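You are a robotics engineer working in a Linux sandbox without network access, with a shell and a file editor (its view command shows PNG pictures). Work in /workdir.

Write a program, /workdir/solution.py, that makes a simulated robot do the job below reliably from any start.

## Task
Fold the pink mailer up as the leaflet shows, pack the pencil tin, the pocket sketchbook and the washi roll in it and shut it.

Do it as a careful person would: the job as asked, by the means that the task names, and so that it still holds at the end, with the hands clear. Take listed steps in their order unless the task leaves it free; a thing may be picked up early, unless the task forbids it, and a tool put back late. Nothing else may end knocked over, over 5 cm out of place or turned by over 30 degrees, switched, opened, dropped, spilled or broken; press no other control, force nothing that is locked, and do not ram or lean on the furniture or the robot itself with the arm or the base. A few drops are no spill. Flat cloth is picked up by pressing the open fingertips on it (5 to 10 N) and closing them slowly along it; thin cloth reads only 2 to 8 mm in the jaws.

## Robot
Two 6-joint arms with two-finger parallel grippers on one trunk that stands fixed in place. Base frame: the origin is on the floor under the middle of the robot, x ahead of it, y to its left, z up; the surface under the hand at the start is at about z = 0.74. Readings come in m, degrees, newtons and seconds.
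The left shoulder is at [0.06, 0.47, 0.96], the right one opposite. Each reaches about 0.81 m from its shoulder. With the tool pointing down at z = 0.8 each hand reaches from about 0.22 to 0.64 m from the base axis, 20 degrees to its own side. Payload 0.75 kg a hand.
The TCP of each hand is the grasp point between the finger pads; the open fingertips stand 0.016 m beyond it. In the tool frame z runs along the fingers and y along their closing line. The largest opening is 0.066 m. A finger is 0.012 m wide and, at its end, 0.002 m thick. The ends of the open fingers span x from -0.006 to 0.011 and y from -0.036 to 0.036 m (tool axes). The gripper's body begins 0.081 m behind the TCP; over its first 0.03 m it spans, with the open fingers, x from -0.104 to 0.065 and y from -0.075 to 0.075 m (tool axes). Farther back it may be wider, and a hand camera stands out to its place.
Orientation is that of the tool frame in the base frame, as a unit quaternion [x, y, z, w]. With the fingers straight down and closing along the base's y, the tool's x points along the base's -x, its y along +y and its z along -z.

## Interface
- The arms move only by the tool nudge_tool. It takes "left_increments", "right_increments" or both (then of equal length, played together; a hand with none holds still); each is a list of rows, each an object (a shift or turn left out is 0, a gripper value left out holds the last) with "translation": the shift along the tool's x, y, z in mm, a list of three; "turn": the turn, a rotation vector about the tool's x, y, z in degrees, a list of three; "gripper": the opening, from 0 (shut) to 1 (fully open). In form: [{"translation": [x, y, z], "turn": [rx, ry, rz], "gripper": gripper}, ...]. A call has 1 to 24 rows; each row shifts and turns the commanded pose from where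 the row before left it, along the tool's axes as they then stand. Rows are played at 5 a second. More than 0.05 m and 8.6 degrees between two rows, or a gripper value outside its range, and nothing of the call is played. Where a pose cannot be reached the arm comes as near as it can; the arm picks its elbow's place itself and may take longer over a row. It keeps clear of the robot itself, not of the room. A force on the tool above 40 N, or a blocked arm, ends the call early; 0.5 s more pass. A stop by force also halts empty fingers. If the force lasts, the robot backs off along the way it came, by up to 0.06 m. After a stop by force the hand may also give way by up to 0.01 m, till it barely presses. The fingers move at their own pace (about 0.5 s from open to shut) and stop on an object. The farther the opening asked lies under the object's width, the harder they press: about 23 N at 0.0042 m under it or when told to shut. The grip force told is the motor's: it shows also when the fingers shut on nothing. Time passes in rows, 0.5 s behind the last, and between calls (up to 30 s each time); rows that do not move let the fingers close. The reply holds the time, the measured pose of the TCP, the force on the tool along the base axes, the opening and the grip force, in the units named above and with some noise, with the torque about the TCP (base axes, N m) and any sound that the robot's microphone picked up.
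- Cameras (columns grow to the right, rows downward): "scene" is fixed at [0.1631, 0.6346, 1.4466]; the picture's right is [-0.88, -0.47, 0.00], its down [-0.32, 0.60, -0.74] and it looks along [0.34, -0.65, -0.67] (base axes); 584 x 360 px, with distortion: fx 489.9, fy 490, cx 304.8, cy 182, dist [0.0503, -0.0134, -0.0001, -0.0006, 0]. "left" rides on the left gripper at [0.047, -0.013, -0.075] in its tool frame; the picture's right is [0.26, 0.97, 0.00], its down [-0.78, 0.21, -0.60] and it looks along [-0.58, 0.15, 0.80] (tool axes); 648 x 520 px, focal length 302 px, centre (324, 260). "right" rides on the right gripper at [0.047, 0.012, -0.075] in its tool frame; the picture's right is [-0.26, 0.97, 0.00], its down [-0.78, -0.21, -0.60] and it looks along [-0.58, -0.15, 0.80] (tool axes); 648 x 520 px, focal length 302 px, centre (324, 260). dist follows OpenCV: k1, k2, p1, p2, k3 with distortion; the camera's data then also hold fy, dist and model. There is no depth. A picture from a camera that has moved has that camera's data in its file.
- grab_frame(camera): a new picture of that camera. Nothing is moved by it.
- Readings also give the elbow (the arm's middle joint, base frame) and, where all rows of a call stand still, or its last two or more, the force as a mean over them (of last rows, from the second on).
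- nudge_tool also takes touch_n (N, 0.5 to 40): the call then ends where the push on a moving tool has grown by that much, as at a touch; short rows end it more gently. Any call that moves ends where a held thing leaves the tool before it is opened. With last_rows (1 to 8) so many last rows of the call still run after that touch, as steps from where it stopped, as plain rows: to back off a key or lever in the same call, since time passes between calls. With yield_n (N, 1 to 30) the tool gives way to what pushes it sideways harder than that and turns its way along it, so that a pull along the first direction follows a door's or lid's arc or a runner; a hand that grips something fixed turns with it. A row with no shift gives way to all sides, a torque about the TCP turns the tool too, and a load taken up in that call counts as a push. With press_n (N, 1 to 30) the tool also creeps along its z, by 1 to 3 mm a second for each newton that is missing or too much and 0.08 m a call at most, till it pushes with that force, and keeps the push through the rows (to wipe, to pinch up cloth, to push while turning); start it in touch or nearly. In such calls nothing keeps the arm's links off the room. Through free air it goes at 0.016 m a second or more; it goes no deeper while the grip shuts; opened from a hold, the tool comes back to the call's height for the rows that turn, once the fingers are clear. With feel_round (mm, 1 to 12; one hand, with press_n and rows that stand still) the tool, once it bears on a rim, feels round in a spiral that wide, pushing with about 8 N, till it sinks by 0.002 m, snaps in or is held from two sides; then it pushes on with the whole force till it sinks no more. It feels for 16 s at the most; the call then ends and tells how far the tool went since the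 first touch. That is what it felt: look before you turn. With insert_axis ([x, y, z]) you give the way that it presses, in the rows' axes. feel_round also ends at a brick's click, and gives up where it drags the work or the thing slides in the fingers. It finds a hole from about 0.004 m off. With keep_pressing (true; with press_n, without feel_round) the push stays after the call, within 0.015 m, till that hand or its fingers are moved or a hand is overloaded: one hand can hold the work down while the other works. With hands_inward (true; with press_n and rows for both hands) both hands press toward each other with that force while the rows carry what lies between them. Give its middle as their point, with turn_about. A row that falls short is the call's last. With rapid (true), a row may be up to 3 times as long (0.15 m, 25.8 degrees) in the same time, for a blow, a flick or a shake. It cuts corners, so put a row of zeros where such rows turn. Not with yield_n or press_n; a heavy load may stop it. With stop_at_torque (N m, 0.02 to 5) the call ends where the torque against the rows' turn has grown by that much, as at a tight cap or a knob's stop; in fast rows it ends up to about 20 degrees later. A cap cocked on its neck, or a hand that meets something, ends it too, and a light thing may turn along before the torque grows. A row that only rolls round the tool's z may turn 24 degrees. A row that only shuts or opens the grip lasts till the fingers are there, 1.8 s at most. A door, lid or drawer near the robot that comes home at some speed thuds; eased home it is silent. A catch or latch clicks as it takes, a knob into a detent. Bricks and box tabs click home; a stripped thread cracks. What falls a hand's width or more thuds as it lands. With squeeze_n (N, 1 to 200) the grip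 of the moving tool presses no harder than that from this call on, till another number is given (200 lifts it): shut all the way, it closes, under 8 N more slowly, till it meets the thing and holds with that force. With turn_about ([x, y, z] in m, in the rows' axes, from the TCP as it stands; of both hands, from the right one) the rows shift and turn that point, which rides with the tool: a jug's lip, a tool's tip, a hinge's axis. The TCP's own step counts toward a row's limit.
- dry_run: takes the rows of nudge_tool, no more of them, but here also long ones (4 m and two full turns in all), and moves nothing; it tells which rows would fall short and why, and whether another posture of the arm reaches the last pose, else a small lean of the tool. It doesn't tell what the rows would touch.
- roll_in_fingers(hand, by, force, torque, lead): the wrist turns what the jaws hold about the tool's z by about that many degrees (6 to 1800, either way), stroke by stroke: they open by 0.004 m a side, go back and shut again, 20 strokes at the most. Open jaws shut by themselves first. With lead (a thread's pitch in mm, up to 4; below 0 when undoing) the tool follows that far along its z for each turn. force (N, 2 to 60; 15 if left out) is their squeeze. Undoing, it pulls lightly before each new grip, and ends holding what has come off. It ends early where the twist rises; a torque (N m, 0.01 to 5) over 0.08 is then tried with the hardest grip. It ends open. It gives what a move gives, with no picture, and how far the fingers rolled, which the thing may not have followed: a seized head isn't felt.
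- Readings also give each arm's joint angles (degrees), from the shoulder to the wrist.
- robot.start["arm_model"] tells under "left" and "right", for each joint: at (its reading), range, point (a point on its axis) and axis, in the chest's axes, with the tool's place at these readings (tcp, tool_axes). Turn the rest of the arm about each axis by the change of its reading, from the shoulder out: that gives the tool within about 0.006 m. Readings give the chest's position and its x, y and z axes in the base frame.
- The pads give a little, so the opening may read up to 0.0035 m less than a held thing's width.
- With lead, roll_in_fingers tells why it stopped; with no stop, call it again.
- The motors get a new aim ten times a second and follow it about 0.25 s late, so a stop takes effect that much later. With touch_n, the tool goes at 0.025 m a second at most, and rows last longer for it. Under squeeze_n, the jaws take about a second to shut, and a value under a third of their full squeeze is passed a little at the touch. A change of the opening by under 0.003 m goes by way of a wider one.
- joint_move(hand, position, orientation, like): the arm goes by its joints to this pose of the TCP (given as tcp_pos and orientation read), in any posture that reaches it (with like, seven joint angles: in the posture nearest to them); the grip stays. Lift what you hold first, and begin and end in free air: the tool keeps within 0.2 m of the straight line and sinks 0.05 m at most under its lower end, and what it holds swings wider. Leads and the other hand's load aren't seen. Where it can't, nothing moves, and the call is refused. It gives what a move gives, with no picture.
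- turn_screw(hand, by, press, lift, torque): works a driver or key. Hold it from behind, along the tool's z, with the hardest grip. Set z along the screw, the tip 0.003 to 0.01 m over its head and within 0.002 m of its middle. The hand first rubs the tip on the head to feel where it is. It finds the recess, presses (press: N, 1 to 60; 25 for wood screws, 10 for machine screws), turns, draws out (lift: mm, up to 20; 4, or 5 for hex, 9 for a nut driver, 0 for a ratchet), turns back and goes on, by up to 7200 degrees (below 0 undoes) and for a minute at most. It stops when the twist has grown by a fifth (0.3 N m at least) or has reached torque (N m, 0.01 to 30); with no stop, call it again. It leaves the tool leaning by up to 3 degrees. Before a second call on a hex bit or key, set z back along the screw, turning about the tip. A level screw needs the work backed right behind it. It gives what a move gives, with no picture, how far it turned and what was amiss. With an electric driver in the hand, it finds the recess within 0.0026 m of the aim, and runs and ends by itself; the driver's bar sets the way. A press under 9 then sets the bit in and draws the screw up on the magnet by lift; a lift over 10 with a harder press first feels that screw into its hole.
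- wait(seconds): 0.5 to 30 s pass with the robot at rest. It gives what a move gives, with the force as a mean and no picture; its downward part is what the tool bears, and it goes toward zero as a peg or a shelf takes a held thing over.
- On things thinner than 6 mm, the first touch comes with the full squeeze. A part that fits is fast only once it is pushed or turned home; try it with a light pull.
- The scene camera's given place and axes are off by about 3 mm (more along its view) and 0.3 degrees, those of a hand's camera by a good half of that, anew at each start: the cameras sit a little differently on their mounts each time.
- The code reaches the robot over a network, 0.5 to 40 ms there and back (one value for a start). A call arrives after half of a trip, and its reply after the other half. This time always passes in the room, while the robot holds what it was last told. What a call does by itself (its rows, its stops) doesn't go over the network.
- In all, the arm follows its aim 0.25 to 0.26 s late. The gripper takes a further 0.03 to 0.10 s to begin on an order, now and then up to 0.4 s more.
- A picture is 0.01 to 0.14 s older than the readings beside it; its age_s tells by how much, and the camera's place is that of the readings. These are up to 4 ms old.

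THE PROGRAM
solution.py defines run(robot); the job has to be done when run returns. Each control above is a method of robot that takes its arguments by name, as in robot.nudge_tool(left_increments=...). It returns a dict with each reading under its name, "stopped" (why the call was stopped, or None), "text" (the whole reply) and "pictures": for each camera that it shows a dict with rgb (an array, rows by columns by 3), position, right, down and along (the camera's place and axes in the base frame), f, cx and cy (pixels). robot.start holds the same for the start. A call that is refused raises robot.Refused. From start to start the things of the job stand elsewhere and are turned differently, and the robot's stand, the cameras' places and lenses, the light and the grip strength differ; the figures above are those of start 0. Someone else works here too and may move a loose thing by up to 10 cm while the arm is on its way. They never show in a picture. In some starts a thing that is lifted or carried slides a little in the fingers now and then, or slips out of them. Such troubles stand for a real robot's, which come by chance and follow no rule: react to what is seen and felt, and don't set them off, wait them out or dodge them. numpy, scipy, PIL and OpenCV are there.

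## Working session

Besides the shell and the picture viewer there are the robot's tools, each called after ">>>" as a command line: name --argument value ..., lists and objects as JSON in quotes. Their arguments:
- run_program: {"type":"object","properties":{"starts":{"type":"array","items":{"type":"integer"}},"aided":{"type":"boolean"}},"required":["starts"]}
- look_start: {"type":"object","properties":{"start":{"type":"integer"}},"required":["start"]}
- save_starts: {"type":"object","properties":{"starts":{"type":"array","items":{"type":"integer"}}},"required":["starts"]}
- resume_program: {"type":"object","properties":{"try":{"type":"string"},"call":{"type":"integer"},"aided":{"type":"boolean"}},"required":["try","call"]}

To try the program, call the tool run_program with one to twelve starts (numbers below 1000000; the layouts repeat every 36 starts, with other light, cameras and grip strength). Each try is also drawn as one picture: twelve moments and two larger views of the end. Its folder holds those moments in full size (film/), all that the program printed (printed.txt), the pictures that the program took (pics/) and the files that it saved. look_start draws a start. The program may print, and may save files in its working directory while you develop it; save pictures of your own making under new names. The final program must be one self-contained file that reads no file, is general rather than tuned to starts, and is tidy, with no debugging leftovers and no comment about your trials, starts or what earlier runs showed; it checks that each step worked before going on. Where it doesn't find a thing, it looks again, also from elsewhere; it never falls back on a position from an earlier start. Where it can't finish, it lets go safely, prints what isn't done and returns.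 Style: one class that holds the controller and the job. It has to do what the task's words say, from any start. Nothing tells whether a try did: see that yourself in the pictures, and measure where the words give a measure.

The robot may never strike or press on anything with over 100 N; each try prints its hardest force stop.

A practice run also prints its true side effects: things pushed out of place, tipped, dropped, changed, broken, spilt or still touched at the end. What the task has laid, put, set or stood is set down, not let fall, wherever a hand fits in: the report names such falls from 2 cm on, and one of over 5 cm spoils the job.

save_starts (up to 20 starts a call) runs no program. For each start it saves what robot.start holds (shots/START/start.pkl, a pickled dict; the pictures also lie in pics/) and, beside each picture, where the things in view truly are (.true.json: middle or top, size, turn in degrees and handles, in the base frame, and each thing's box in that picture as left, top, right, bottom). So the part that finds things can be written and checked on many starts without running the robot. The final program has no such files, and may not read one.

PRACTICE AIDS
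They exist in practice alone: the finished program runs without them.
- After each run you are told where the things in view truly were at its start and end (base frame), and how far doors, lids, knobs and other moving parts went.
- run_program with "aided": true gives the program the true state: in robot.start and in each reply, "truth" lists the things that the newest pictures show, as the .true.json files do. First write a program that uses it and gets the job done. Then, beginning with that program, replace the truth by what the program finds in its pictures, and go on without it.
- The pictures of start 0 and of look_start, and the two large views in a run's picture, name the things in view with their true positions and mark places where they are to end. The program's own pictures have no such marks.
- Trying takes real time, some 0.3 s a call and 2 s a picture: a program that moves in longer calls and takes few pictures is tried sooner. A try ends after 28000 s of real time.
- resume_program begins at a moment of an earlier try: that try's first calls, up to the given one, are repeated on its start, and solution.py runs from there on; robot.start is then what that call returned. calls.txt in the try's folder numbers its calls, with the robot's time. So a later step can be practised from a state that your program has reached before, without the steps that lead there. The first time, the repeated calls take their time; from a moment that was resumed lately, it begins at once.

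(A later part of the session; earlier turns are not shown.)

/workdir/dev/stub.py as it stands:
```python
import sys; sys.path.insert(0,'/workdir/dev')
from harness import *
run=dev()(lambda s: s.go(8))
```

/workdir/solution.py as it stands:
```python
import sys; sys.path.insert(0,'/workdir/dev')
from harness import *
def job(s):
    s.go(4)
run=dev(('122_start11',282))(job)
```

>>> resume_program --try "122_start11" --call 282 --aided true

```text
start 11: the program ran to its end; ended at 640 s after 86 calls; force stops 0; side effects: none; picture: runs/123_start11/film.png
truly, at the start (base frame, m): pink mailer middle [0.365, -0.278, 0.741], turned -105.0 degrees; pencil tin middle [0.528, 0.069, 0.754], turned -90.0 degrees; pink mailer inside top [0.369, -0.279, 0.743], turned -105.0 degrees; pocket sketchbook middle [0.375, 0.081, 0.754], turned -11.0 degrees; washi roll middle [0.452, 0.075, 0.754], turned -95.0 degrees; pink mailer front wall middle [0.285, -0.257, 0.741], turned to 0.0 degrees (shut 90.0, open 0.0); pink mailer right outer wall middle [0.335, -0.389, 0.741], turned to -0.0 degrees (shut 90.0, open 0.0); order board middle [0.452, 0.075, 0.745], turned -95.0 degrees; pink mailer right front ear middle [0.26, -0.356, 0.741], turned to -0.0 degrees (shut 90.0, open 0.0); pink mailer back wall middle [0.445, -0.3, 0.741], turned to -0.0 degrees (shut 90.0, open 0.0); pink mailer right wall top middle [0.326, -0.423, 0.741], turned to -0.0 degrees (shut 90.0, open 0.0); pink mailer right back ear middle [0.417, -0.398, 0.741], turned to 0.0 degrees (shut 90.0, open 0.0); pink mailer left front ear middle [0.313, -0.158, 0.741], turned to -0.0 degrees (shut 90.0, open 0.0); pink mailer right inner wall middle [0.318, -0.456, 0.741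], turned to -0.0 degrees (shut 90.0, open 0.0); pink mailer left outer wall middle [0.395, -0.167, 0.741], turned to -0.0 degrees (shut 90.0, open 0.0); pink mailer left back ear middle [0.47, -0.2, 0.741], turned to 0.0 degrees (shut 90.0, open 0.0)
truly, at the end (base frame, m): pink mailer middle [0.325, -0.086, 0.741], turned -90.0 degrees; pencil tin middle [0.528, 0.069, 0.754], turned -90.0 degrees; pink mailer inside top [0.329, -0.086, 0.743], turned -90.0 degrees; pocket sketchbook middle [0.375, 0.081, 0.754], turned -11.0 degrees; washi roll middle [0.452, 0.075, 0.754], turned -95.0 degrees; pink mailer right lid wing middle [0.418, -0.181, 0.839], turned to 16.1 degrees (shut 90.0, open 0.0); pink mailer right inner wall middle [0.324, -0.268, 0.753], turned to 18.5 degrees (shut 90.0, open 0.0); pink mailer right wall top middle [0.324, -0.236, 0.742], turned to 1.1 degrees (shut 90.0, open 0.0); pink mailer right front ear middle [0.291, -0.171, 0.774], turned to 76.7 degrees (shut 90.0, open 0.0); pink mailer right back ear middle [0.356, -0.166, 0.774], turned to 92.0 degrees (shut 90.0, open 0.0); pink mailer right outer wall middle [0.324, -0.201, 0.742], turned to 0.4 degrees (shut 90.0, open 0.0); pink mailer tuck flap middle [0.484, -0.087, 0.881], turned to 0.2 degrees (shut 90.0, open 0.0); pink mailer lid middle [0.422, -0.087, 0.834], turned to -47.6 degrees (shut 90.0, open 0.0); pink mailer back wall middle [0.379, -0.087, 0.773], turned to 84.4 degrees (shut 90.0, open 0.0); pink mailer front wall middle [0.269, -0.086, 0.772], turned to 82.7 degrees (shut 90.0, open 0.0); pink mailer left lid wing middle [0.423, 0.008, 0.834], turned to 0.1 degrees (shut 90.0, open 0.0)
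truly, parts that move: pink mailer front wall turns from 90 (shut) to 0 (open) degrees: 0 at the start, 0 to 141 on the way, 82.7 at the end; pink mailer right outer wall turns from 90 (shut) to 0 (open) degrees: -0 at the start, -0.2 to 4 on the way, 0.4 at the end; pink mailer right front ear turns from 90 (shut) to 0 (open) degrees: -0 at the start, -7 to 147.8 on the way, 76.7 at the end; pink mailer back wall turns from 90 (shut) to 0 (open) degrees: -0 at the start, -0.1 to 144.9 on the way, 84.4 at the end; pink mailer right wall top turns from 90 (shut) to 0 (open) degrees: -0 at the start, -0.8 to 7.3 on the way, 1.1 at the end; pink mailer right back ear turns from 90 (shut) to 0 (open) degrees: 0 at the start, -14.3 to 172 on the way, 92 at the end; pink mailer left front ear turns from 90 (shut) to 0 (open) degrees: -0 at the start, -7.6 to 169.1 on the way, 89.4 at the end; pink mailer right inner wall turns from 90 (shut) to 0 (open) degrees: -0 at the start, -0 to 33.8 on the way, 18.5 at the end
```

```bash
cd /workdir; ./f 123_start11 | tail -60
```

```text
286 braced 116 0.4 [2.6 -0.6 -5. ] FW=93 BW=58 LFE=88 LBE=87
292 (317,-121,-91) d(-1,-16,-1) FW=72 RFE=77
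296 braced 116 0.0 [0.2 2.4 -0. ] BW=93 FW=73
302 (323,-125,-89) d(3,6,2) BW=72
306 braced 116 22.1 [0.2 0.5 0.5] BW=86 FW=83
311 (323,-126,-89) d(1,0,-0) FW=84 BW=88 RBE=90(!94) RWT=-2(!1) RIW=23(!19)
313 braced trim 3.2 -0.0 20.7 [-1.2 -0.5 0.4] BW=86 FW=86
317 (323,-126,-89) d(-0,0,0) FW=85 BW=87 RBE=93(!97) RWT=-2(!1) RIW=23(!19)
319 lid [3.3 0.7 7.1]
324 (324,-126,-89) d(0,1,-0) FW=85 BW=87 L=-48 RBE=96(!100) RWT=-2(!1) RIW=23(!18)
329 rolled 32.6 [-0.3 2.1 3.3] LIW=53 LOW=89 LWT=98 LBE=89 LFE=89 BW=86 FW=86
332 released 17.7 [4. 2. 2.7] LIW=81 LOW=89 LWT=85 LBE=89 LFE=89 BW=86 FW=86
335 released 16.6 [3.9 1.3 4.1] LIW=86 LOW=89 LWT=82 LBE=89 LFE=89 BW=86 FW=86
338 released 9.7 [0.7 1.3 4.9] LIW=109 LOW=90 LWT=70 LBE=90 LFE=90 BW=86 FW=86
338 seat 2.7 [-80. 8. 32.] [0. 71.9 -69.5] [-76. 24. 68.5] [-51.2 -13.7 -84.8] [-85.9 8.2 50.5]
340 NOTE heard: click
343 seated free 8.9 10.7 LIW=100 LWT=80 LOW=90 LFE=89 LBE=89 FW=85 BW=85
350 (324,-126,-90) d(-0,0,-0) LOW=90 LWT=86(!80) LIW=94(!99) RFE=78
358 pinched 1.7 [-1.4 1.1 0.4]
366 (321,-84,-90) d(-1,1,-0) FW=82 LWT=86(!80) LIW=94(!99) RWT=-3(!1)
366 FINISHED
```

```bash
cd /workdir; cp dev/stub.py solution.py; cp -r src src_bak_124
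```

```text
(no output)
```

>>> run_program --starts '[21,23,24,25,26,27,29,30,31,32,34,35]' --aided true

```text
start 21: the program ran to its end; ended at 984 s after 565 calls; force stops 0; side effects: none; picture: runs/124_start21/film.png
truly, at the start (base frame, m): pink mailer middle [0.365, -0.23, 0.741], turned -89.0 degrees; pencil tin middle [0.504, 0.137, 0.754], turned -81.0 degrees; pink mailer inside top [0.369, -0.23, 0.743], turned -89.0 degrees; pocket sketchbook middle [0.351, 0.125, 0.754], turned -2.0 degrees; washi roll middle [0.429, 0.131, 0.754], turned -86.0 degrees; pink mailer right back ear middle [0.447, -0.331, 0.741], turned to 0.0 degrees (shut 90.0, open 0.0); pink mailer right outer wall middle [0.366, -0.345, 0.741], turned to -0.0 degrees (shut 90.0, open 0.0); pink mailer back wall middle [0.448, -0.229, 0.741], turned to -0.0 degrees (shut 90.0, open 0.0); order board middle [0.429, 0.131, 0.745], turned -86.0 degrees; pink mailer right wall top middle [0.366, -0.38, 0.741], turned to -0.0 degrees (shut 90.0, open 0.0); pink mailer right lid wing middle [0.53, -0.323, 0.741], turned to 0.0 degrees (shut 90.0, open 0.0); pink mailer right front ear middle [0.284, -0.333, 0.741], turned to -0.0 degrees (shut 90.0, open 0.0); pink mailer right inner wall middle [0.367, -0.413, 0.741], turned to -0.0 degrees (shut 90.0, open 0.0); pink mailer lid middle [0.529, -0.228, 0.741], turned to -0.0 degrees (shut 90.0, open 0.0); pink mailer front wall middle [0.282, -0.231, 0.741], turned to 0.0 degrees (shut 90.0, open 0.0); pink mailer left inner wall middle [0.362, -0.046, 0.741], turned to -0.0 degrees (shut 90.0, open 0.0)
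truly, at the end (base frame, m): pink mailer middle [0.348, -0.054, 0.741], turned -94.0 degrees; pink mailer inside top [0.352, -0.054, 0.743], turned -94.0 degrees; pink mailer right wall top middle [0.342, -0.134, 0.805], turned to 79.9 degrees (shut 90.0, open 0.0); pink mailer right outer wall middle [0.342, -0.137, 0.773], turned to 89.6 degrees (shut 90.0, open 0.0); pink mailer right lid wing middle [0.344, -0.126, 0.78], turned to 89.3 degrees (shut 90.0, open 0.0); pink mailer right inner wall middle [0.343, -0.13, 0.775], turned to 99.3 degrees (shut 90.0, open 0.0); pink mailer lid middle [0.348, -0.054, 0.803], turned to 90.7 degrees (shut 90.0, open 0.0); order board middle [0.429, 0.131, 0.745], turned -86.0 degrees; pink mailer left wall top middle [0.353, 0.026, 0.804], turned to 92.0 degrees (shut 90.0, open 0.0); pink mailer tuck flap middle [0.299, -0.05, 0.774], turned to 88.9 degrees (shut 90.0, open 0.0); pink mailer back wall middle [0.399, -0.057, 0.773], turned to 90.8 degrees (shut 90.0, open 0.0); pink mailer front wall middle [0.296, -0.05, 0.773], turned to 89.1 degrees (shut 90.0, open 0.0); pink mailer left outer wall middle [0.353, 0.03, 0.773], turned to 89.6 degrees (shut 90.0, open 0.0); pink mailer left front ear middle [0.324, 0.028, 0.772], turned to 89.4 degrees (shut 90.0, open 0.0); pink mailer left inner wall middle [0.353, 0.023, 0.774], turned to 87.3 degrees (shut 90.0, open 0.0); pink mailer left lid wing middle [0.354, 0.014, 0.781], turned to 99.9 degrees (shut 90.0, open 0.0)
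truly, parts that move: pink mailer right back ear turns from 90 (shut) to 0 (open) degrees: 0 at the start, -14.1 to 171.8 on the way, 89.4 at the end; pink mailer right outer wall turns from 90 (shut) to 0 (open) degrees: -0 at the start, -0.1 to 90.4 on the way, 89.6 at the end; pink mailer back wall turns from 90 (shut) to 0 (open) degrees: -0 at the start, -0.1 to 144.9 on the way, 90.8 at the end; pink mailer right wall top turns from 90 (shut) to 0 (open) degrees: -0 at the start, -0.7 to 92.9 on the way, 79.9 at the end; pink mailer right lid wing turns from 90 (shut) to 0 (open) degrees: 0 at the start, -4.2 to 172 on the way, 89.3 at the end; pink mailer right front ear turns from 90 (shut) to 0 (open) degrees: -0 at the start, -7.1 to 166 on the way, 89.5 at the end; pink mailer right inner wall turns from 90 (shut) to 0 (open) degrees: -0 at the start, -0 to 109 on the way, 99.3 at the end; pink mailer lid turns from 90 (shut) to 0 (open) degrees: -0 at the start, -97.6 to 91.5 on the way, 90.7 at the end

start 23: the program ran to its end; ended at 1018 s after 590 calls; force stops 0; side effects: none; picture: runs/124_start23/film.png
truly, at the start (base frame, m): pink mailer middle [0.336, -0.058, 0.741], turned -105.0 degrees; pencil tin middle [0.536, 0.289, 0.754], turned -80.0 degrees; pink mailer inside top [0.34, -0.059, 0.743], turned -105.0 degrees; pocket sketchbook middle [0.383, 0.276, 0.754], turned -1.0 degrees; washi roll middle [0.46, 0.282, 0.754], turned -85.0 degrees; order board middle [0.46, 0.282, 0.745], turned -85.0 degrees; pink mailer front wall middle [0.256, -0.037, 0.741], turned to 0.0 degrees (shut 90.0, open 0.0); pink mailer left front ear middle [0.283, 0.062, 0.741], turned to -0.0 degrees (shut 90.0, open 0.0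); pink mailer left outer wall middle [0.365, 0.053, 0.741], turned to -0.0 degrees (shut 90.0, open 0.0); pink mailer left inner wall middle [0.383, 0.12, 0.741], turned to -0.0 degrees (shut 90.0, open 0.0); pink mailer right front ear middle [0.231, -0.136, 0.741], turned to -0.0 degrees (shut 90.0, open 0.0); pink mailer left wall top middle [0.374, 0.087, 0.741], turned to -0.0 degrees (shut 90.0, open 0.0); pink mailer back wall middle [0.416, -0.079, 0.741], turned to -0.0 degrees (shut 90.0, open 0.0); pink mailer right outer wall middle [0.306, -0.169, 0.741], turned to -0.0 degrees (shut 90.0, open 0.0); pink mailer left back ear middle [0.441, 0.02, 0.741], turned to 0.0 degrees (shut 90.0, open 0.0); pink mailer right wall top middle [0.297, -0.203, 0.741], turned to -0.0 degrees (shut 90.0, open 0.0)
truly, at the end (base frame, m): pink mailer middle [0.338, 0.003, 0.741], turned -95.0 degrees; order board middle [0.46, 0.282, 0.745], turned -85.0 degrees; pink mailer right wall top middle [0.331, -0.077, 0.805], turned to 89.1 degrees (shut 90.0, open 0.0); pink mailer left wall top middle [0.344, 0.083, 0.805], turned to 85.2 degrees (shut 90.0, open 0.0); pink mailer right outer wall middle [0.331, -0.081, 0.773], turned to 89.6 degrees (shut 90.0, open 0.0); pink mailer left outer wall middle [0.344, 0.086, 0.773], turned to 89.6 degrees (shut 90.0, open 0.0); pink mailer left front ear middle [0.315, 0.085, 0.772], turned to 89.4 degrees (shut 90.0, open 0.0); pink mailer left inner wall middle [0.344, 0.079, 0.774], turned to 94.1 degrees (shut 90.0, open 0.0); pink mailer right inner wall middle [0.332, -0.074, 0.774], turned to 90.2 degrees (shut 90.0, open 0.0); pink mailer right front ear middle [0.302, -0.075, 0.772], turned to 89.4 degrees (shut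 90.0, open 0.0); pink mailer left lid wing middle [0.346, 0.07, 0.781], turned to 99.8 degrees (shut 90.0, open 0.0); pink mailer right lid wing middle [0.335, -0.064, 0.781], turned to 103.0 degrees (shut 90.0, open 0.0); pink mailer lid middle [0.34, 0.002, 0.803], turned to 91.8 degrees (shut 90.0, open 0.0); pink mailer tuck flap middle [0.29, 0.006, 0.774], turned to 87.6 degrees (shut 90.0, open 0.0); pink mailer front wall middle [0.286, 0.007, 0.773], turned to 89.2 degrees (shut 90.0, open 0.0); pink mailer back wall middle [0.389, -0.001, 0.773], turned to 89.5 degrees (shut 90.0, open 0.0)
truly, parts that move: pink mailer front wall turns from 90 (shut) to 0 (open) degrees: 0 at the start, 0 to 141 on the way, 89.2 at the end; pink mailer left front ear turns from 90 (shut) to 0 (open) degrees: -0 at the start, -7.7 to 172 on the way, 89.4 at the end; pink mailer left outer wall turns from 90 (shut) to 0 (open) degrees: -0 at the start, -0.2 to 90.4 on the way, 89.6 at the end; pink mailer left inner wall turns from 90 (shut) to 0 (open) degrees: -0 at the start, -0 to 110 on the way, 94.1 at the end; pink mailer right front ear turns from 90 (shut) to 0 (open) degrees: -0 at the start, -7.2 to 172 on the way, 89.4 at the end; pink mailer left wall top turns from 90 (shut) to 0 (open) degrees: -0 at the start, -1.3 to 97.2 on the way, 85.2 at the end; pink mailer back wall turns from 90 (shut) to 0 (open) degrees: -0 at the start, -0.1 to 146.1 on the way, 89.5 at the end; pink mailer right outer wall turns from 90 (shut) to 0 (open) degrees: -0 at the start, -0.1 to 90.4 on the way, 89.6 at the end

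start 24: the program ran to its end; ended at 1354 s after 851 calls; force stops 4, the hardest at 48 N; side effects: none; picture: runs/124_start24/film.png
truly, at the start (base frame, m): pink mailer middle [0.364, -0.157, 0.741], turned -98.0 degrees; pencil tin middle [0.374, 0.178, 0.754], turned 96.0 degrees; pink mailer inside top [0.368, -0.158, 0.743], turned -98.0 degrees; pocket sketchbook middle [0.528, 0.18, 0.754], turned 175.0 degrees; washi roll middle [0.45, 0.179, 0.754], turned 91.0 degrees; order board middle [0.45, 0.179, 0.745], turned 91.0 degrees; pink mailer back wall middle [0.446, -0.168, 0.741], turned to -0.0 degrees (shut 90.0, open 0.0); pink mailer front wall middle [0.282, -0.146, 0.741], turned to 0.0 degrees (shut 90.0, open 0.0); pink mailer right outer wall middle [0.349, -0.271, 0.741], turned to -0.0 degrees (shut 90.0, open 0.0); pink mailer right back ear middle [0.431, -0.27, 0.741], turned to 0.0 degrees (shut 90.0, open 0.0); pink mailer left outer wall middle [0.379, -0.043, 0.741], turned to -0.0 degrees (shut 90.0, open 0.0); pink mailer left back ear middle [0.458, -0.066, 0.741], turned to 0.0 degrees (shut 90.0, open 0.0); pink mailer right front ear middle [0.269, -0.248, 0.741], turned to -0.0 degrees (shut 90.0, open 0.0); pink mailer right wall top middle [0.344, -0.306, 0.741], turned to -0.0 degrees (shut 90.0, open 0.0); pink mailer lid middle [0.527, -0.179, 0.741], turned to -0.0 degrees (shut 90.0, open 0.0); pink mailer left front ear middle [0.297, -0.045, 0.741], turned to -0.0 degrees (shut 90.0, open 0.0)
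truly, at the end (base frame, m): pink mailer middle [0.353, -0.005, 0.741], turned -94.0 degrees; pink mailer right wall top middle [0.347, -0.085, 0.805], turned to 78.9 degrees (shut 90.0, open 0.0); pink mailer left wall top middle [0.358, 0.075, 0.805], turned to 81.7 degrees (shut 90.0, open 0.0); order board middle [0.45, 0.179, 0.745], turned 91.0 degrees; pink mailer right outer wall middle [0.347, -0.088, 0.773], turned to 89.6 degrees (shut 90.0, open 0.0); pink mailer left outer wall middle [0.358, 0.078, 0.773], turned to 89.6 degrees (shut 90.0, open 0.0); pink mailer right lid wing middle [0.35, -0.077, 0.781], turned to 89.3 degrees (shut 90.0, open 0.0); pink mailer right inner wall middle [0.347, -0.081, 0.775], turned to 100.4 degrees (shut 90.0, open 0.0); pink mailer right front ear middle [0.318, -0.083, 0.772], turned to 89.5 degrees (shut 90.0, open 0.0); pink mailer left inner wall middle [0.358, 0.071, 0.775], turned to 97.6 degrees (shut 90.0, open 0.0); pink mailer left lid wing middle [0.36, 0.063, 0.782], turned to 100.2 degrees (shut 90.0, open 0.0); pink mailer lid middle [0.355, -0.005, 0.804], turned to 91.0 degrees (shut 90.0, open 0.0); pink mailer tuck flap middle [0.305, -0.002, 0.776], turned to 88.4 degrees (shut 90.0, open 0.0); pink mailer front wall middle [0.301, -0.002, 0.773], turned to 89.2 degrees (shut 90.0, open 0.0); pink mailer back wall middle [0.404, -0.009, 0.773], turned to 89.1 degrees (shut 90.0, open 0.0)
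truly, parts that move: pink mailer back wall turns from 90 (shut) to 0 (open) degrees: -0 at the start, -0.1 to 144.9 on the way, 89.1 at the end; pink mailer front wall turns from 90 (shut) to 0 (open) degrees: 0 at the start, -0.6 to 139.8 on the way, 89.2 at the end; pink mailer right outer wall turns from 90 (shut) to 0 (open) degrees: -0 at the start, -0.3 to 90 on the way, 89.6 at the end; pink mailer right back ear turns from 90 (shut) to 0 (open) degrees: 0 at the start, -15.1 to 171.6 on the way, 89.4 at the end; pink mailer left outer wall turns from 90 (shut) to 0 (open) degrees: -0 at the start, -0.1 to 90.4 on the way, 89.6 at the end; pink mailer left back ear turns from 90 (shut) to 0 (open) degrees: 0 at the start, -15.2 to 161.1 on the way, 89.5 at the end; pink mailer right front ear turns from 90 (shut) to 0 (open) degrees: -0 at the start, -5.6 to 169.3 on the way, 89.5 at the end; pink mailer right wall top turns from 90 (shut) to 0 (open) degrees: -0 at the start, -0.8 to 86.9 on the way, 78.9 at the end

start 25: the program ran to its end; ended at 1112 s after 626 calls; force stops 0; side effects: none; picture: runs/124_start25/film.png
truly, at the start (base frame, m): pink mailer middle [0.337, -0.049, 0.741], turned -84.0 degrees; pencil tin middle [0.524, 0.239, 0.754], turned -85.0 degrees; pink mailer inside top [0.341, -0.049, 0.743], turned -84.0 degrees; pocket sketchbook middle [0.37, 0.239, 0.754], turned -6.0 degrees; washi roll middle [0.448, 0.239, 0.754], turned -90.0 degrees; pink mailer back wall middle [0.419, -0.041, 0.741], turned to -0.0 degrees (shut 90.0, open 0.0); pink mailer front wall middle [0.254, -0.058, 0.741], turned to 0.0 degrees (shut 90.0, open 0.0); pink mailer left outer wall middle [0.325, 0.065, 0.741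], turned to -0.0 degrees (shut 90.0, open 0.0); pink mailer right outer wall middle [0.348, -0.164, 0.741], turned to -0.0 degrees (shut 90.0, open 0.0); pink mailer left back ear middle [0.408, 0.061, 0.741], turned to 0.0 degrees (shut 90.0, open 0.0); pink mailer right back ear middle [0.428, -0.143, 0.741], turned to 0.0 degrees (shut 90.0, open 0.0); pink mailer left front ear middle [0.245, 0.044, 0.741], turned to -0.0 degrees (shut 90.0, open 0.0); pink mailer right front ear middle [0.266, -0.16, 0.741], turned to -0.0 degrees (shut 90.0, open 0.0); order board middle [0.448, 0.239, 0.745], turned -90.0 degrees; pink mailer left wall top middle [0.322, 0.1, 0.741], turned to -0.0 degrees (shut 90.0, open 0.0); pink mailer lid middle [0.5, -0.033, 0.741], turned to -0.0 degrees (shut 90.0, open 0.0)
truly, at the end (base frame, m): pink mailer middle [0.342, -0.002, 0.741], turned -93.0 degrees; order board middle [0.448, 0.24, 0.745], turned -90.0 degrees; pink mailer right wall top middle [0.338, -0.082, 0.805], turned to 79.6 degrees (shut 90.0, open 0.0); pink mailer left wall top middle [0.346, 0.078, 0.804], turned to 90.5 degrees (shut 90.0, open 0.0); pink mailer right outer wall middle [0.338, -0.085, 0.773], turned to 89.6 degrees (shut 90.0, open 0.0); pink mailer left outer wall middle [0.346, 0.081, 0.773], turned to 89.5 degrees (shut 90.0, open 0.0); pink mailer right inner wall middle [0.338, -0.078, 0.775], turned to 99.7 degrees (shut 90.0, open 0.0); pink mailer right front ear middle [0.309, -0.081, 0.772], turned to 89.5 degrees (shut 90.0, open 0.0); pink mailer left front ear middle [0.317, 0.079, 0.772], turned to 89.4 degrees (shut 90.0, open 0.0); pink mailer right lid wing middle [0.342, -0.069, 0.782], turned to 103.2 degrees (shut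 90.0, open 0.0); pink mailer left inner wall middle [0.346, 0.074, 0.774], turned to 88.8 degrees (shut 90.0, open 0.0); pink mailer left lid wing middle [0.348, 0.066, 0.782], turned to 100.2 degrees (shut 90.0, open 0.0); pink mailer lid middle [0.345, -0.002, 0.805], turned to 90.7 degrees (shut 90.0, open 0.0); pink mailer tuck flap middle [0.294, 0.0, 0.777], turned to 88.7 degrees (shut 90.0, open 0.0); pink mailer front wall middle [0.29, 0.001, 0.773], turned to 89.2 degrees (shut 90.0, open 0.0); pink mailer back wall middle [0.394, -0.005, 0.773], turned to 89.0 degrees (shut 90.0, open 0.0)
truly, parts that move: pink mailer back wall turns from 90 (shut) to 0 (open) degrees: -0 at the start, -0 to 144.7 on the way, 89 at the end; pink mailer front wall turns from 90 (shut) to 0 (open) degrees: 0 at the start, 0 to 140.6 on the way, 89.2 at the end; pink mailer left outer wall turns from 90 (shut) to 0 (open) degrees: -0 at the start, -0.2 to 90.4 on the way, 89.5 at the end; pink mailer right outer wall turns from 90 (shut) to 0 (open) degrees: -0 at the start, -0.2 to 90.3 on the way, 89.6 at the end; pink mailer left back ear turns from 90 (shut) to 0 (open) degrees: 0 at the start, -14.4 to 164.8 on the way, 90 at the end; pink mailer right back ear turns from 90 (shut) to 0 (open) degrees: 0 at the start, -13.9 to 170.6 on the way, 89.4 at the end; pink mailer left front ear turns from 90 (shut) to 0 (open) degrees: -0 at the start, -7.1 to 164.7 on the way, 89.4 at the end; pink mailer right front ear turns from 90 (shut) to 0 (open) degrees: -0 at the start, -6.6 to 169.2 on the way, 89.5 at the end

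start 26: the program ran to its end; ended at 1283 s after 762 calls; force stops 0; side effects: none; picture: runs/124_start26/film.png
truly, at the start (base frame, m): pink mailer middle [0.43, -0.2, 0.741], turned 0.0 degrees; pencil tin middle [0.418, 0.148, 0.754], turned 91.0 degrees; pink mailer inside top [0.43, -0.196, 0.743], turned 0.0 degrees; pocket sketchbook middle [0.572, 0.136, 0.754], turned 170.0 degrees; washi roll middle [0.494, 0.142, 0.754], turned 85.0 degrees; pink mailer tuck flap middle [0.43, 0.042, 0.741], turned to -0.0 degrees (shut 90.0, open 0.0); order board middle [0.494, 0.142, 0.745], turned 85.0 degrees; pink mailer left lid wing middle [0.335, -0.036, 0.741], turned to 0.0 degrees (shut 90.0, open 0.0); pink mailer left back ear middle [0.327, -0.118, 0.741], turned to 0.0 degrees (shut 90.0, open 0.0); pink mailer left wall top middle [0.28, -0.2, 0.741], turned to -0.0 degrees (shut 90.0, open 0.0); pink mailer lid middle [0.43, -0.036, 0.741], turned to -0.0 degrees (shut 90.0, open 0.0); pink mailer left inner wall middle [0.246, -0.2, 0.741], turned to -0.0 degrees (shut 90.0, open 0.0); pink mailer left outer wall middle [0.315, -0.2, 0.741], turned to -0.0 degrees (shut 90.0, open 0.0); pink mailer back wall middle [0.43, -0.117, 0.741], turned to -0.0 degrees (shut 90.0, open 0.0); pink mailer left front ear middle [0.327, -0.282, 0.741], turned to -0.0 degrees (shut 90.0, open 0.0); pink mailer right lid wing middle [0.525, -0.036, 0.741], turned to 0.0 degrees (shut 90.0, open 0.0)
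truly, at the end (base frame, m): pink mailer middle [0.345, -0.012, 0.741], turned -93.0 degrees; pink mailer right wall top middle [0.341, -0.092, 0.805], turned to 80.2 degrees (shut 90.0, open 0.0); pink mailer left wall top middle [0.348, 0.068, 0.804], turned to 92.7 degrees (shut 90.0, open 0.0); pink mailer right outer wall middle [0.341, -0.096, 0.773], turned to 89.6 degrees (shut 90.0, open 0.0); pink mailer right inner wall middle [0.341, -0.089, 0.775], turned to 99.0 degrees (shut 90.0, open 0.0); pink mailer right front ear middle [0.312, -0.091, 0.772], turned to 89.5 degrees (shut 90.0, open 0.0); pink mailer right lid wing middle [0.344, -0.079, 0.78], turned to 103.2 degrees (shut 90.0, open 0.0); pink mailer left outer wall middle [0.348, 0.071, 0.773], turned to 89.6 degrees (shut 90.0, open 0.0); pink mailer left front ear middle [0.319, 0.069, 0.772], turned to 89.4 degrees (shut 90.0, open 0.0); pink mailer left inner wall middle [0.348, 0.064, 0.774], turned to 86.7 degrees (shut 90.0, open 0.0); order board middle [0.506, 0.169, 0.745], turned 76.0 degrees; pink mailer left lid wing middle [0.35, 0.056, 0.78], turned to 99.8 degrees (shut 90.0, open 0.0); pink mailer lid middle [0.346, -0.012, 0.803], turned to 91.9 degrees (shut 90.0, open 0.0); pink mailer tuck flap middle [0.296, -0.01, 0.773], turned to 87.6 degrees (shut 90.0, open 0.0); pink mailer front wall middle [0.293, -0.01, 0.773], turned to 89.2 degrees (shut 90.0, open 0.0); pink mailer back wall middle [0.396, -0.014, 0.773], turned to 89.9 degrees (shut 90.0, open 0.0)
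truly, parts that move: pink mailer tuck flap turns from 90 (shut) to 0 (open) degrees: -0 at the start, -0 to 138.1 on the way, 87.6 at the end; pink mailer left lid wing turns from 90 (shut) to 0 (open) degrees: 0 at the start, 0 to 172 on the way, 99.8 at the end; pink mailer left back ear turns from 90 (shut) to 0 (open) degrees: 0 at the start, -14.1 to 163 on the way, 89.4 at the end; pink mailer left wall top turns from 90 (shut) to 0 (open) degrees: -0 at the start, -0.9 to 95.8 on the way, 92.7 at the end; pink mailer lid turns from 90 (shut) to 0 (open) degrees: -0 at the start, -96.6 to 92 on the way, 91.9 at the end; pink mailer left inner wall turns from 90 (shut) to 0 (open) degrees: -0 at the start, -0 to 110.4 on the way, 86.7 at the end; pink mailer left outer wall turns from 90 (shut) to 0 (open) degrees: -0 at the start, -0.1 to 90.5 on the way, 89.6 at the end; pink mailer back wall turns from 90 (shut) to 0 (open) degrees: -0 at the start, -0.3 to 144.6 on the way, 89.9 at the end

start 27: the program ran to its end; ended at 1030 s after 594 calls; force stops 0; side effects: none; picture: runs/124_start27/film.png
truly, at the start (base frame, m): pink mailer middle [0.386, -0.171, 0.741], turned -79.0 degrees; pencil tin middle [0.547, 0.177, 0.754], turned -83.0 degrees; pink mailer inside top [0.39, -0.17, 0.743], turned -79.0 degrees; pocket sketchbook middle [0.393, 0.172, 0.754], turned -4.0 degrees; washi roll middle [0.471, 0.175, 0.754], turned -88.0 degrees; pink mailer back wall middle [0.468, -0.154, 0.741], turned to -0.0 degrees (shut 90.0, open 0.0); pink mailer left outer wall middle [0.364, -0.058, 0.741], turned to -0.0 degrees (shut 90.0, open 0.0); pink mailer left back ear middle [0.446, -0.054, 0.741], turned to 0.0 degrees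 (shut 90.0, open 0.0); pink mailer front wall middle [0.305, -0.187, 0.741], turned to 0.0 degrees (shut 90.0, open 0.0); pink mailer left front ear middle [0.286, -0.086, 0.741], turned to -0.0 degrees (shut 90.0, open 0.0); pink mailer left wall top middle [0.357, -0.024, 0.741], turned to -0.0 degrees (shut 90.0, open 0.0); pink mailer right outer wall middle [0.409, -0.283, 0.741], turned to -0.0 degrees (shut 90.0, open 0.0); pink mailer left inner wall middle [0.35, 0.01, 0.741], turned to -0.0 degrees (shut 90.0, open 0.0); pink mailer right back ear middle [0.487, -0.255, 0.741], turned to 0.0 degrees (shut 90.0, open 0.0); pink mailer lid middle [0.548, -0.138, 0.741], turned to -0.0 degrees (shut 90.0, open 0.0); pink mailer left lid wing middle [0.529, -0.045, 0.741], turned to 0.0 degrees (shut 90.0, open 0.0)
truly, at the end (base frame, m): pink mailer middle [0.338, 0.005, 0.741], turned -91.0 degrees; pink mailer left wall top middle [0.339, 0.086, 0.805], turned to 80.0 degrees (shut 90.0, open 0.0); pink mailer right wall top middle [0.337, -0.075, 0.805], turned to 78.6 degrees (shut 90.0, open 0.0); pink mailer left outer wall middle [0.339, 0.089, 0.773], turned to 89.6 degrees (shut 90.0, open 0.0); pink mailer left front ear middle [0.309, 0.086, 0.772], turned to 89.4 degrees (shut 90.0, open 0.0); pink mailer left inner wall middle [0.339, 0.082, 0.775], turned to 99.2 degrees (shut 90.0, open 0.0); pink mailer left lid wing middle [0.341, 0.073, 0.782], turned to 100.2 degrees (shut 90.0, open 0.0); pink mailer right outer wall middle [0.337, -0.078, 0.773], turned to 89.7 degrees (shut 90.0, open 0.0); order board middle [0.471, 0.175, 0.745], turned -88.0 degrees; pink mailer right lid wing middle [0.34, -0.067, 0.782], turned to 89.3 degrees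 (shut 90.0, open 0.0); pink mailer right inner wall middle [0.337, -0.071, 0.775], turned to 100.6 degrees (shut 90.0, open 0.0); pink mailer right front ear middle [0.308, -0.075, 0.772], turned to 89.5 degrees (shut 90.0, open 0.0); pink mailer lid middle [0.341, 0.005, 0.805], turned to 90.4 degrees (shut 90.0, open 0.0); pink mailer tuck flap middle [0.29, 0.006, 0.778], turned to 88.9 degrees (shut 90.0, open 0.0); pink mailer front wall middle [0.286, 0.006, 0.773], turned to 89.2 degrees (shut 90.0, open 0.0); pink mailer back wall middle [0.39, 0.005, 0.773], turned to 89.0 degrees (shut 90.0, open 0.0)
truly, parts that move: pink mailer back wall turns from 90 (shut) to 0 (open) degrees: -0 at the start, -0.1 to 142.2 on the way, 89 at the end; pink mailer left outer wall turns from 90 (shut) to 0 (open) degrees: -0 at the start, -0.4 to 90.4 on the way, 89.6 at the end; pink mailer left back ear turns from 90 (shut) to 0 (open) degrees: 0 at the start, -10.6 to 158.1 on the way, 89.5 at the end; pink mailer front wall turns from 90 (shut) to 0 (open) degrees: 0 at the start, 0 to 139.9 on the way, 89.2 at the end; pink mailer left front ear turns from 90 (shut) to 0 (open) degrees: -0 at the start, -6.3 to 172 on the way, 89.4 at the end; pink mailer left wall top turns from 90 (shut) to 0 (open) degrees: -0 at the start, -2.3 to 95.2 on the way, 80 at the end; pink mailer right outer wall turns from 90 (shut) to 0 (open) degrees: -0 at the start, -0.1 to 90.4 on the way, 89.7 at the end; pink mailer left inner wall turns from 90 (shut) to 0 (open) degrees: -0 at the start, -0 to 109 on the way, 99.2 at the end

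start 29: the program ran to its end; ended at 685 s after 436 calls; force stops 1, the hardest at 43 N; side effects: none; picture: runs/124_start29/film.png
truly, at the start (base frame, m): pink mailer middle [0.366, -0.065, 0.741], turned -102.0 degrees; pencil tin middle [0.52, 0.273, 0.754], turned -90.0 degrees; pink mailer inside top [0.37, -0.066, 0.743], turned -102.0 degrees; pocket sketchbook middle [0.367, 0.285, 0.754], turned -11.0 degrees; washi roll middle [0.445, 0.279, 0.754], turned -95.0 degrees; pink mailer front wall middle [0.286, -0.048, 0.741], turned to 0.0 degrees (shut 90.0, open 0.0); pink mailer back wall middle [0.448, -0.083, 0.741], turned to -0.0 degrees (shut 90.0, open 0.0); pink mailer right outer wall middle [0.342, -0.178, 0.741], turned to -0.0 degrees (shut 90.0, open 0.0); pink mailer right front ear middle [0.265, -0.148, 0.741], turned to -0.0 degrees (shut 90.0, open 0.0); order board middle [0.445, 0.279, 0.745], turned -95.0 degrees; pink mailer left front ear middle [0.308, 0.052, 0.741], turned to -0.0 degrees (shut 90.0, open 0.0); pink mailer left outer wall middle [0.39, 0.047, 0.741], turned to -0.0 degrees (shut 90.0, open 0.0); pink mailer right back ear middle [0.425, -0.182, 0.741], turned to 0.0 degrees (shut 90.0, open 0.0); pink mailer right wall top middle [0.335, -0.212, 0.741], turned to -0.0 degrees (shut 90.0, open 0.0); pink mailer left back ear middle [0.468, 0.018, 0.741], turned to 0.0 degrees (shut 90.0, open 0.0); pink mailer left wall top middle [0.398, 0.081, 0.741], turned to -0.0 degrees (shut 90.0, open 0.0)
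truly, at the end (base frame, m): pink mailer middle [0.392, -0.099, 0.742], turned -90.0 degrees; pencil tin middle [0.52, 0.273, 0.754], turned -90.0 degrees; pink mailer inside top [0.396, -0.099, 0.743], turned -90.0 degrees; pocket sketchbook middle [0.367, 0.285, 0.754], turned -11.0 degrees; washi roll middle [0.445, 0.279, 0.754], turned -95.0 degrees; pink mailer left lid wing middle [0.472, -0.005, 0.85], turned to 0.2 degrees (shut 90.0, open 0.0); pink mailer right lid wing middle [0.463, -0.193, 0.852], turned to 23.3 degrees (shut 90.0, open 0.0); pink mailer tuck flap middle [0.484, -0.1, 0.927], turned to 0.3 degrees (shut 90.0, open 0.0); pink mailer lid middle [0.472, -0.1, 0.85], turned to 10.5 degrees (shut 90.0, open 0.0); pink mailer left back ear middle [0.455, 0.003, 0.77], turned to -2.6 degrees (shut 90.0, open 0.0); pink mailer left inner wall middle [0.393, 0.083, 0.75], turned to 15.7 degrees (shut 90.0, open 0.0); pink mailer left wall top middle [0.393, 0.05, 0.742], turned to 0.5 degrees (shut 90.0, open 0.0); pink mailer right back ear middle [0.454, -0.202, 0.77], turned to -2.4 degrees (shut 90.0, open 0.0); pink mailer left outer wall middle [0.392, 0.016, 0.742], turned to 0.0 degrees (shut 90.0, open 0.0); pink mailer right inner wall middle [0.391, -0.282, 0.751], turned to 17.6 degrees (shut 90.0, open 0.0); pink mailer right outer wall middle [0.391, -0.214, 0.742], turned to 0.0 degrees (shut 90.0, open 0.0)
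truly, parts that move: pink mailer front wall turns from 90 (shut) to 0 (open) degrees: 0 at the start, -1 to 0.4 on the way, -0.4 at the end; pink mailer back wall turns from 90 (shut) to 0 (open) degrees: -0 at the start, -0 to 143.7 on the way, 70.8 at the end; pink mailer right outer wall turns from 90 (shut) to 0 (open) degrees: -0 at the start, -0.1 to 4.4 on the way, 0 at the end; pink mailer right front ear turns from 90 (shut) to 0 (open) degrees: -0 at the start, -0 to 1.4 on the way, 1.1 at the end; pink mailer left front ear turns from 90 (shut) to 0 (open) degrees: -0 at the start, -0 to 1.4 on the way, 0.9 at the end; pink mailer left outer wall turns from 90 (shut) to 0 (open) degrees: -0 at the start, -0.1 to 0.7 on the way, 0 at the end; pink mailer right back ear turns from 90 (shut) to 0 (open) degrees: 0 at the start, -12.9 to 0.4 on the way, -2.4 at the end; pink mailer right wall top turns from 90 (shut) to 0 (open) degrees: -0 at the start, -1 to 7.2 on the way, 0.3 at the end

start 30: the program ran to its end; ended at 998 s after 579 calls; force stops 0; side effects: none; picture: runs/124_start30/film.png
truly, at the start (base frame, m): pink mailer middle [0.401, -0.107, 0.741], turned -120.0 degrees; pencil tin middle [0.546, 0.22, 0.754], turned -90.0 degrees; pink mailer inside top [0.405, -0.109, 0.743], turned -120.0 degrees; pocket sketchbook middle [0.392, 0.234, 0.754], turned -11.0 degrees; washi roll middle [0.47, 0.227, 0.754], turned -95.0 degrees; pink mailer front wall middle [0.33, -0.065, 0.741], turned to 0.0 degrees (shut 90.0, open 0.0); order board middle [0.47, 0.227, 0.745], turned -95.0 degrees; pink mailer right front ear middle [0.28, -0.155, 0.741], turned to -0.0 degrees (shut 90.0, open 0.0); pink mailer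 right outer wall middle [0.344, -0.206, 0.741], turned to -0.0 degrees (shut 90.0, open 0.0); pink mailer left front ear middle [0.382, 0.023, 0.741], turned to -0.0 degrees (shut 90.0, open 0.0); pink mailer right wall top middle [0.326, -0.237, 0.741], turned to -0.0 degrees (shut 90.0, open 0.0); pink mailer back wall middle [0.473, -0.148, 0.741], turned to -0.0 degrees (shut 90.0, open 0.0); pink mailer left outer wall middle [0.459, -0.007, 0.741], turned to -0.0 degrees (shut 90.0, open 0.0); pink mailer right back ear middle [0.421, -0.236, 0.741], turned to 0.0 degrees (shut 90.0, open 0.0); pink mailer right inner wall middle [0.31, -0.266, 0.741], turned to -0.0 degrees (shut 90.0, open 0.0); pink mailer left wall top middle [0.476, 0.023, 0.741], turned to -0.0 degrees (shut 90.0, open 0.0)
truly, at the end (base frame, m): pink mailer middle [0.338, -0.002, 0.741], turned -93.0 degrees; order board middle [0.47, 0.227, 0.745], turned -95.0 degrees; pink mailer right wall top middle [0.334, -0.083, 0.805], turned to 79.5 degrees (shut 90.0, open 0.0); pink mailer left wall top middle [0.342, 0.078, 0.805], turned to 89.1 degrees (shut 90.0, open 0.0); pink mailer right outer wall middle [0.334, -0.086, 0.773], turned to 89.6 degrees (shut 90.0, open 0.0); pink mailer left outer wall middle [0.343, 0.081, 0.773], turned to 89.6 degrees (shut 90.0, open 0.0); pink mailer right inner wall middle [0.334, -0.079, 0.775], turned to 99.7 degrees (shut 90.0, open 0.0); pink mailer left front ear middle [0.313, 0.079, 0.772], turned to 89.4 degrees (shut 90.0, open 0.0); pink mailer right front ear middle [0.305, -0.081, 0.772], turned to 89.5 degrees (shut 90.0, open 0.0); pink mailer left inner wall middle [0.342, 0.074, 0.774], turned to 90.2 degrees (shut 90.0,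 open 0.0); pink mailer right lid wing middle [0.337, -0.069, 0.781], turned to 103.0 degrees (shut 90.0, open 0.0); pink mailer left lid wing middle [0.344, 0.065, 0.781], turned to 99.8 degrees (shut 90.0, open 0.0); pink mailer lid middle [0.34, -0.003, 0.804], turned to 91.0 degrees (shut 90.0, open 0.0); pink mailer tuck flap middle [0.29, 0.0, 0.775], turned to 88.5 degrees (shut 90.0, open 0.0); pink mailer front wall middle [0.286, 0.0, 0.773], turned to 89.2 degrees (shut 90.0, open 0.0); pink mailer back wall middle [0.39, -0.005, 0.773], turned to 89.8 degrees (shut 90.0, open 0.0)
truly, parts that move: pink mailer front wall turns from 90 (shut) to 0 (open) degrees: 0 at the start, 0 to 138.2 on the way, 89.2 at the end; pink mailer right front ear turns from 90 (shut) to 0 (open) degrees: -0 at the start, -3.6 to 171.9 on the way, 89.5 at the end; pink mailer right outer wall turns from 90 (shut) to 0 (open) degrees: -0 at the start, -0.1 to 90.4 on the way, 89.6 at the end; pink mailer left front ear turns from 90 (shut) to 0 (open) degrees: -0 at the start, -4.1 to 168.5 on the way, 89.4 at the end; pink mailer right wall top turns from 90 (shut) to 0 (open) degrees: -0 at the start, -1.1 to 89.8 on the way, 79.5 at the end; pink mailer back wall turns from 90 (shut) to 0 (open) degrees: -0 at the start, -0.1 to 143.8 on the way, 89.8 at the end; pink mailer left outer wall turns from 90 (shut) to 0 (open) degrees: -0 at the start, -0.1 to 90 on the way, 89.6 at the end; pink mailer right back ear turns from 90 (shut) to 0 (open) degrees: 0 at the start, -12.5 to 170.8 on the way, 89.4 at the end

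start 31: the program ran to its end; ended at 370 s after 279 calls; force stops 12, the hardest at 43 N; side effects: none; picture: runs/124_start31/film.png
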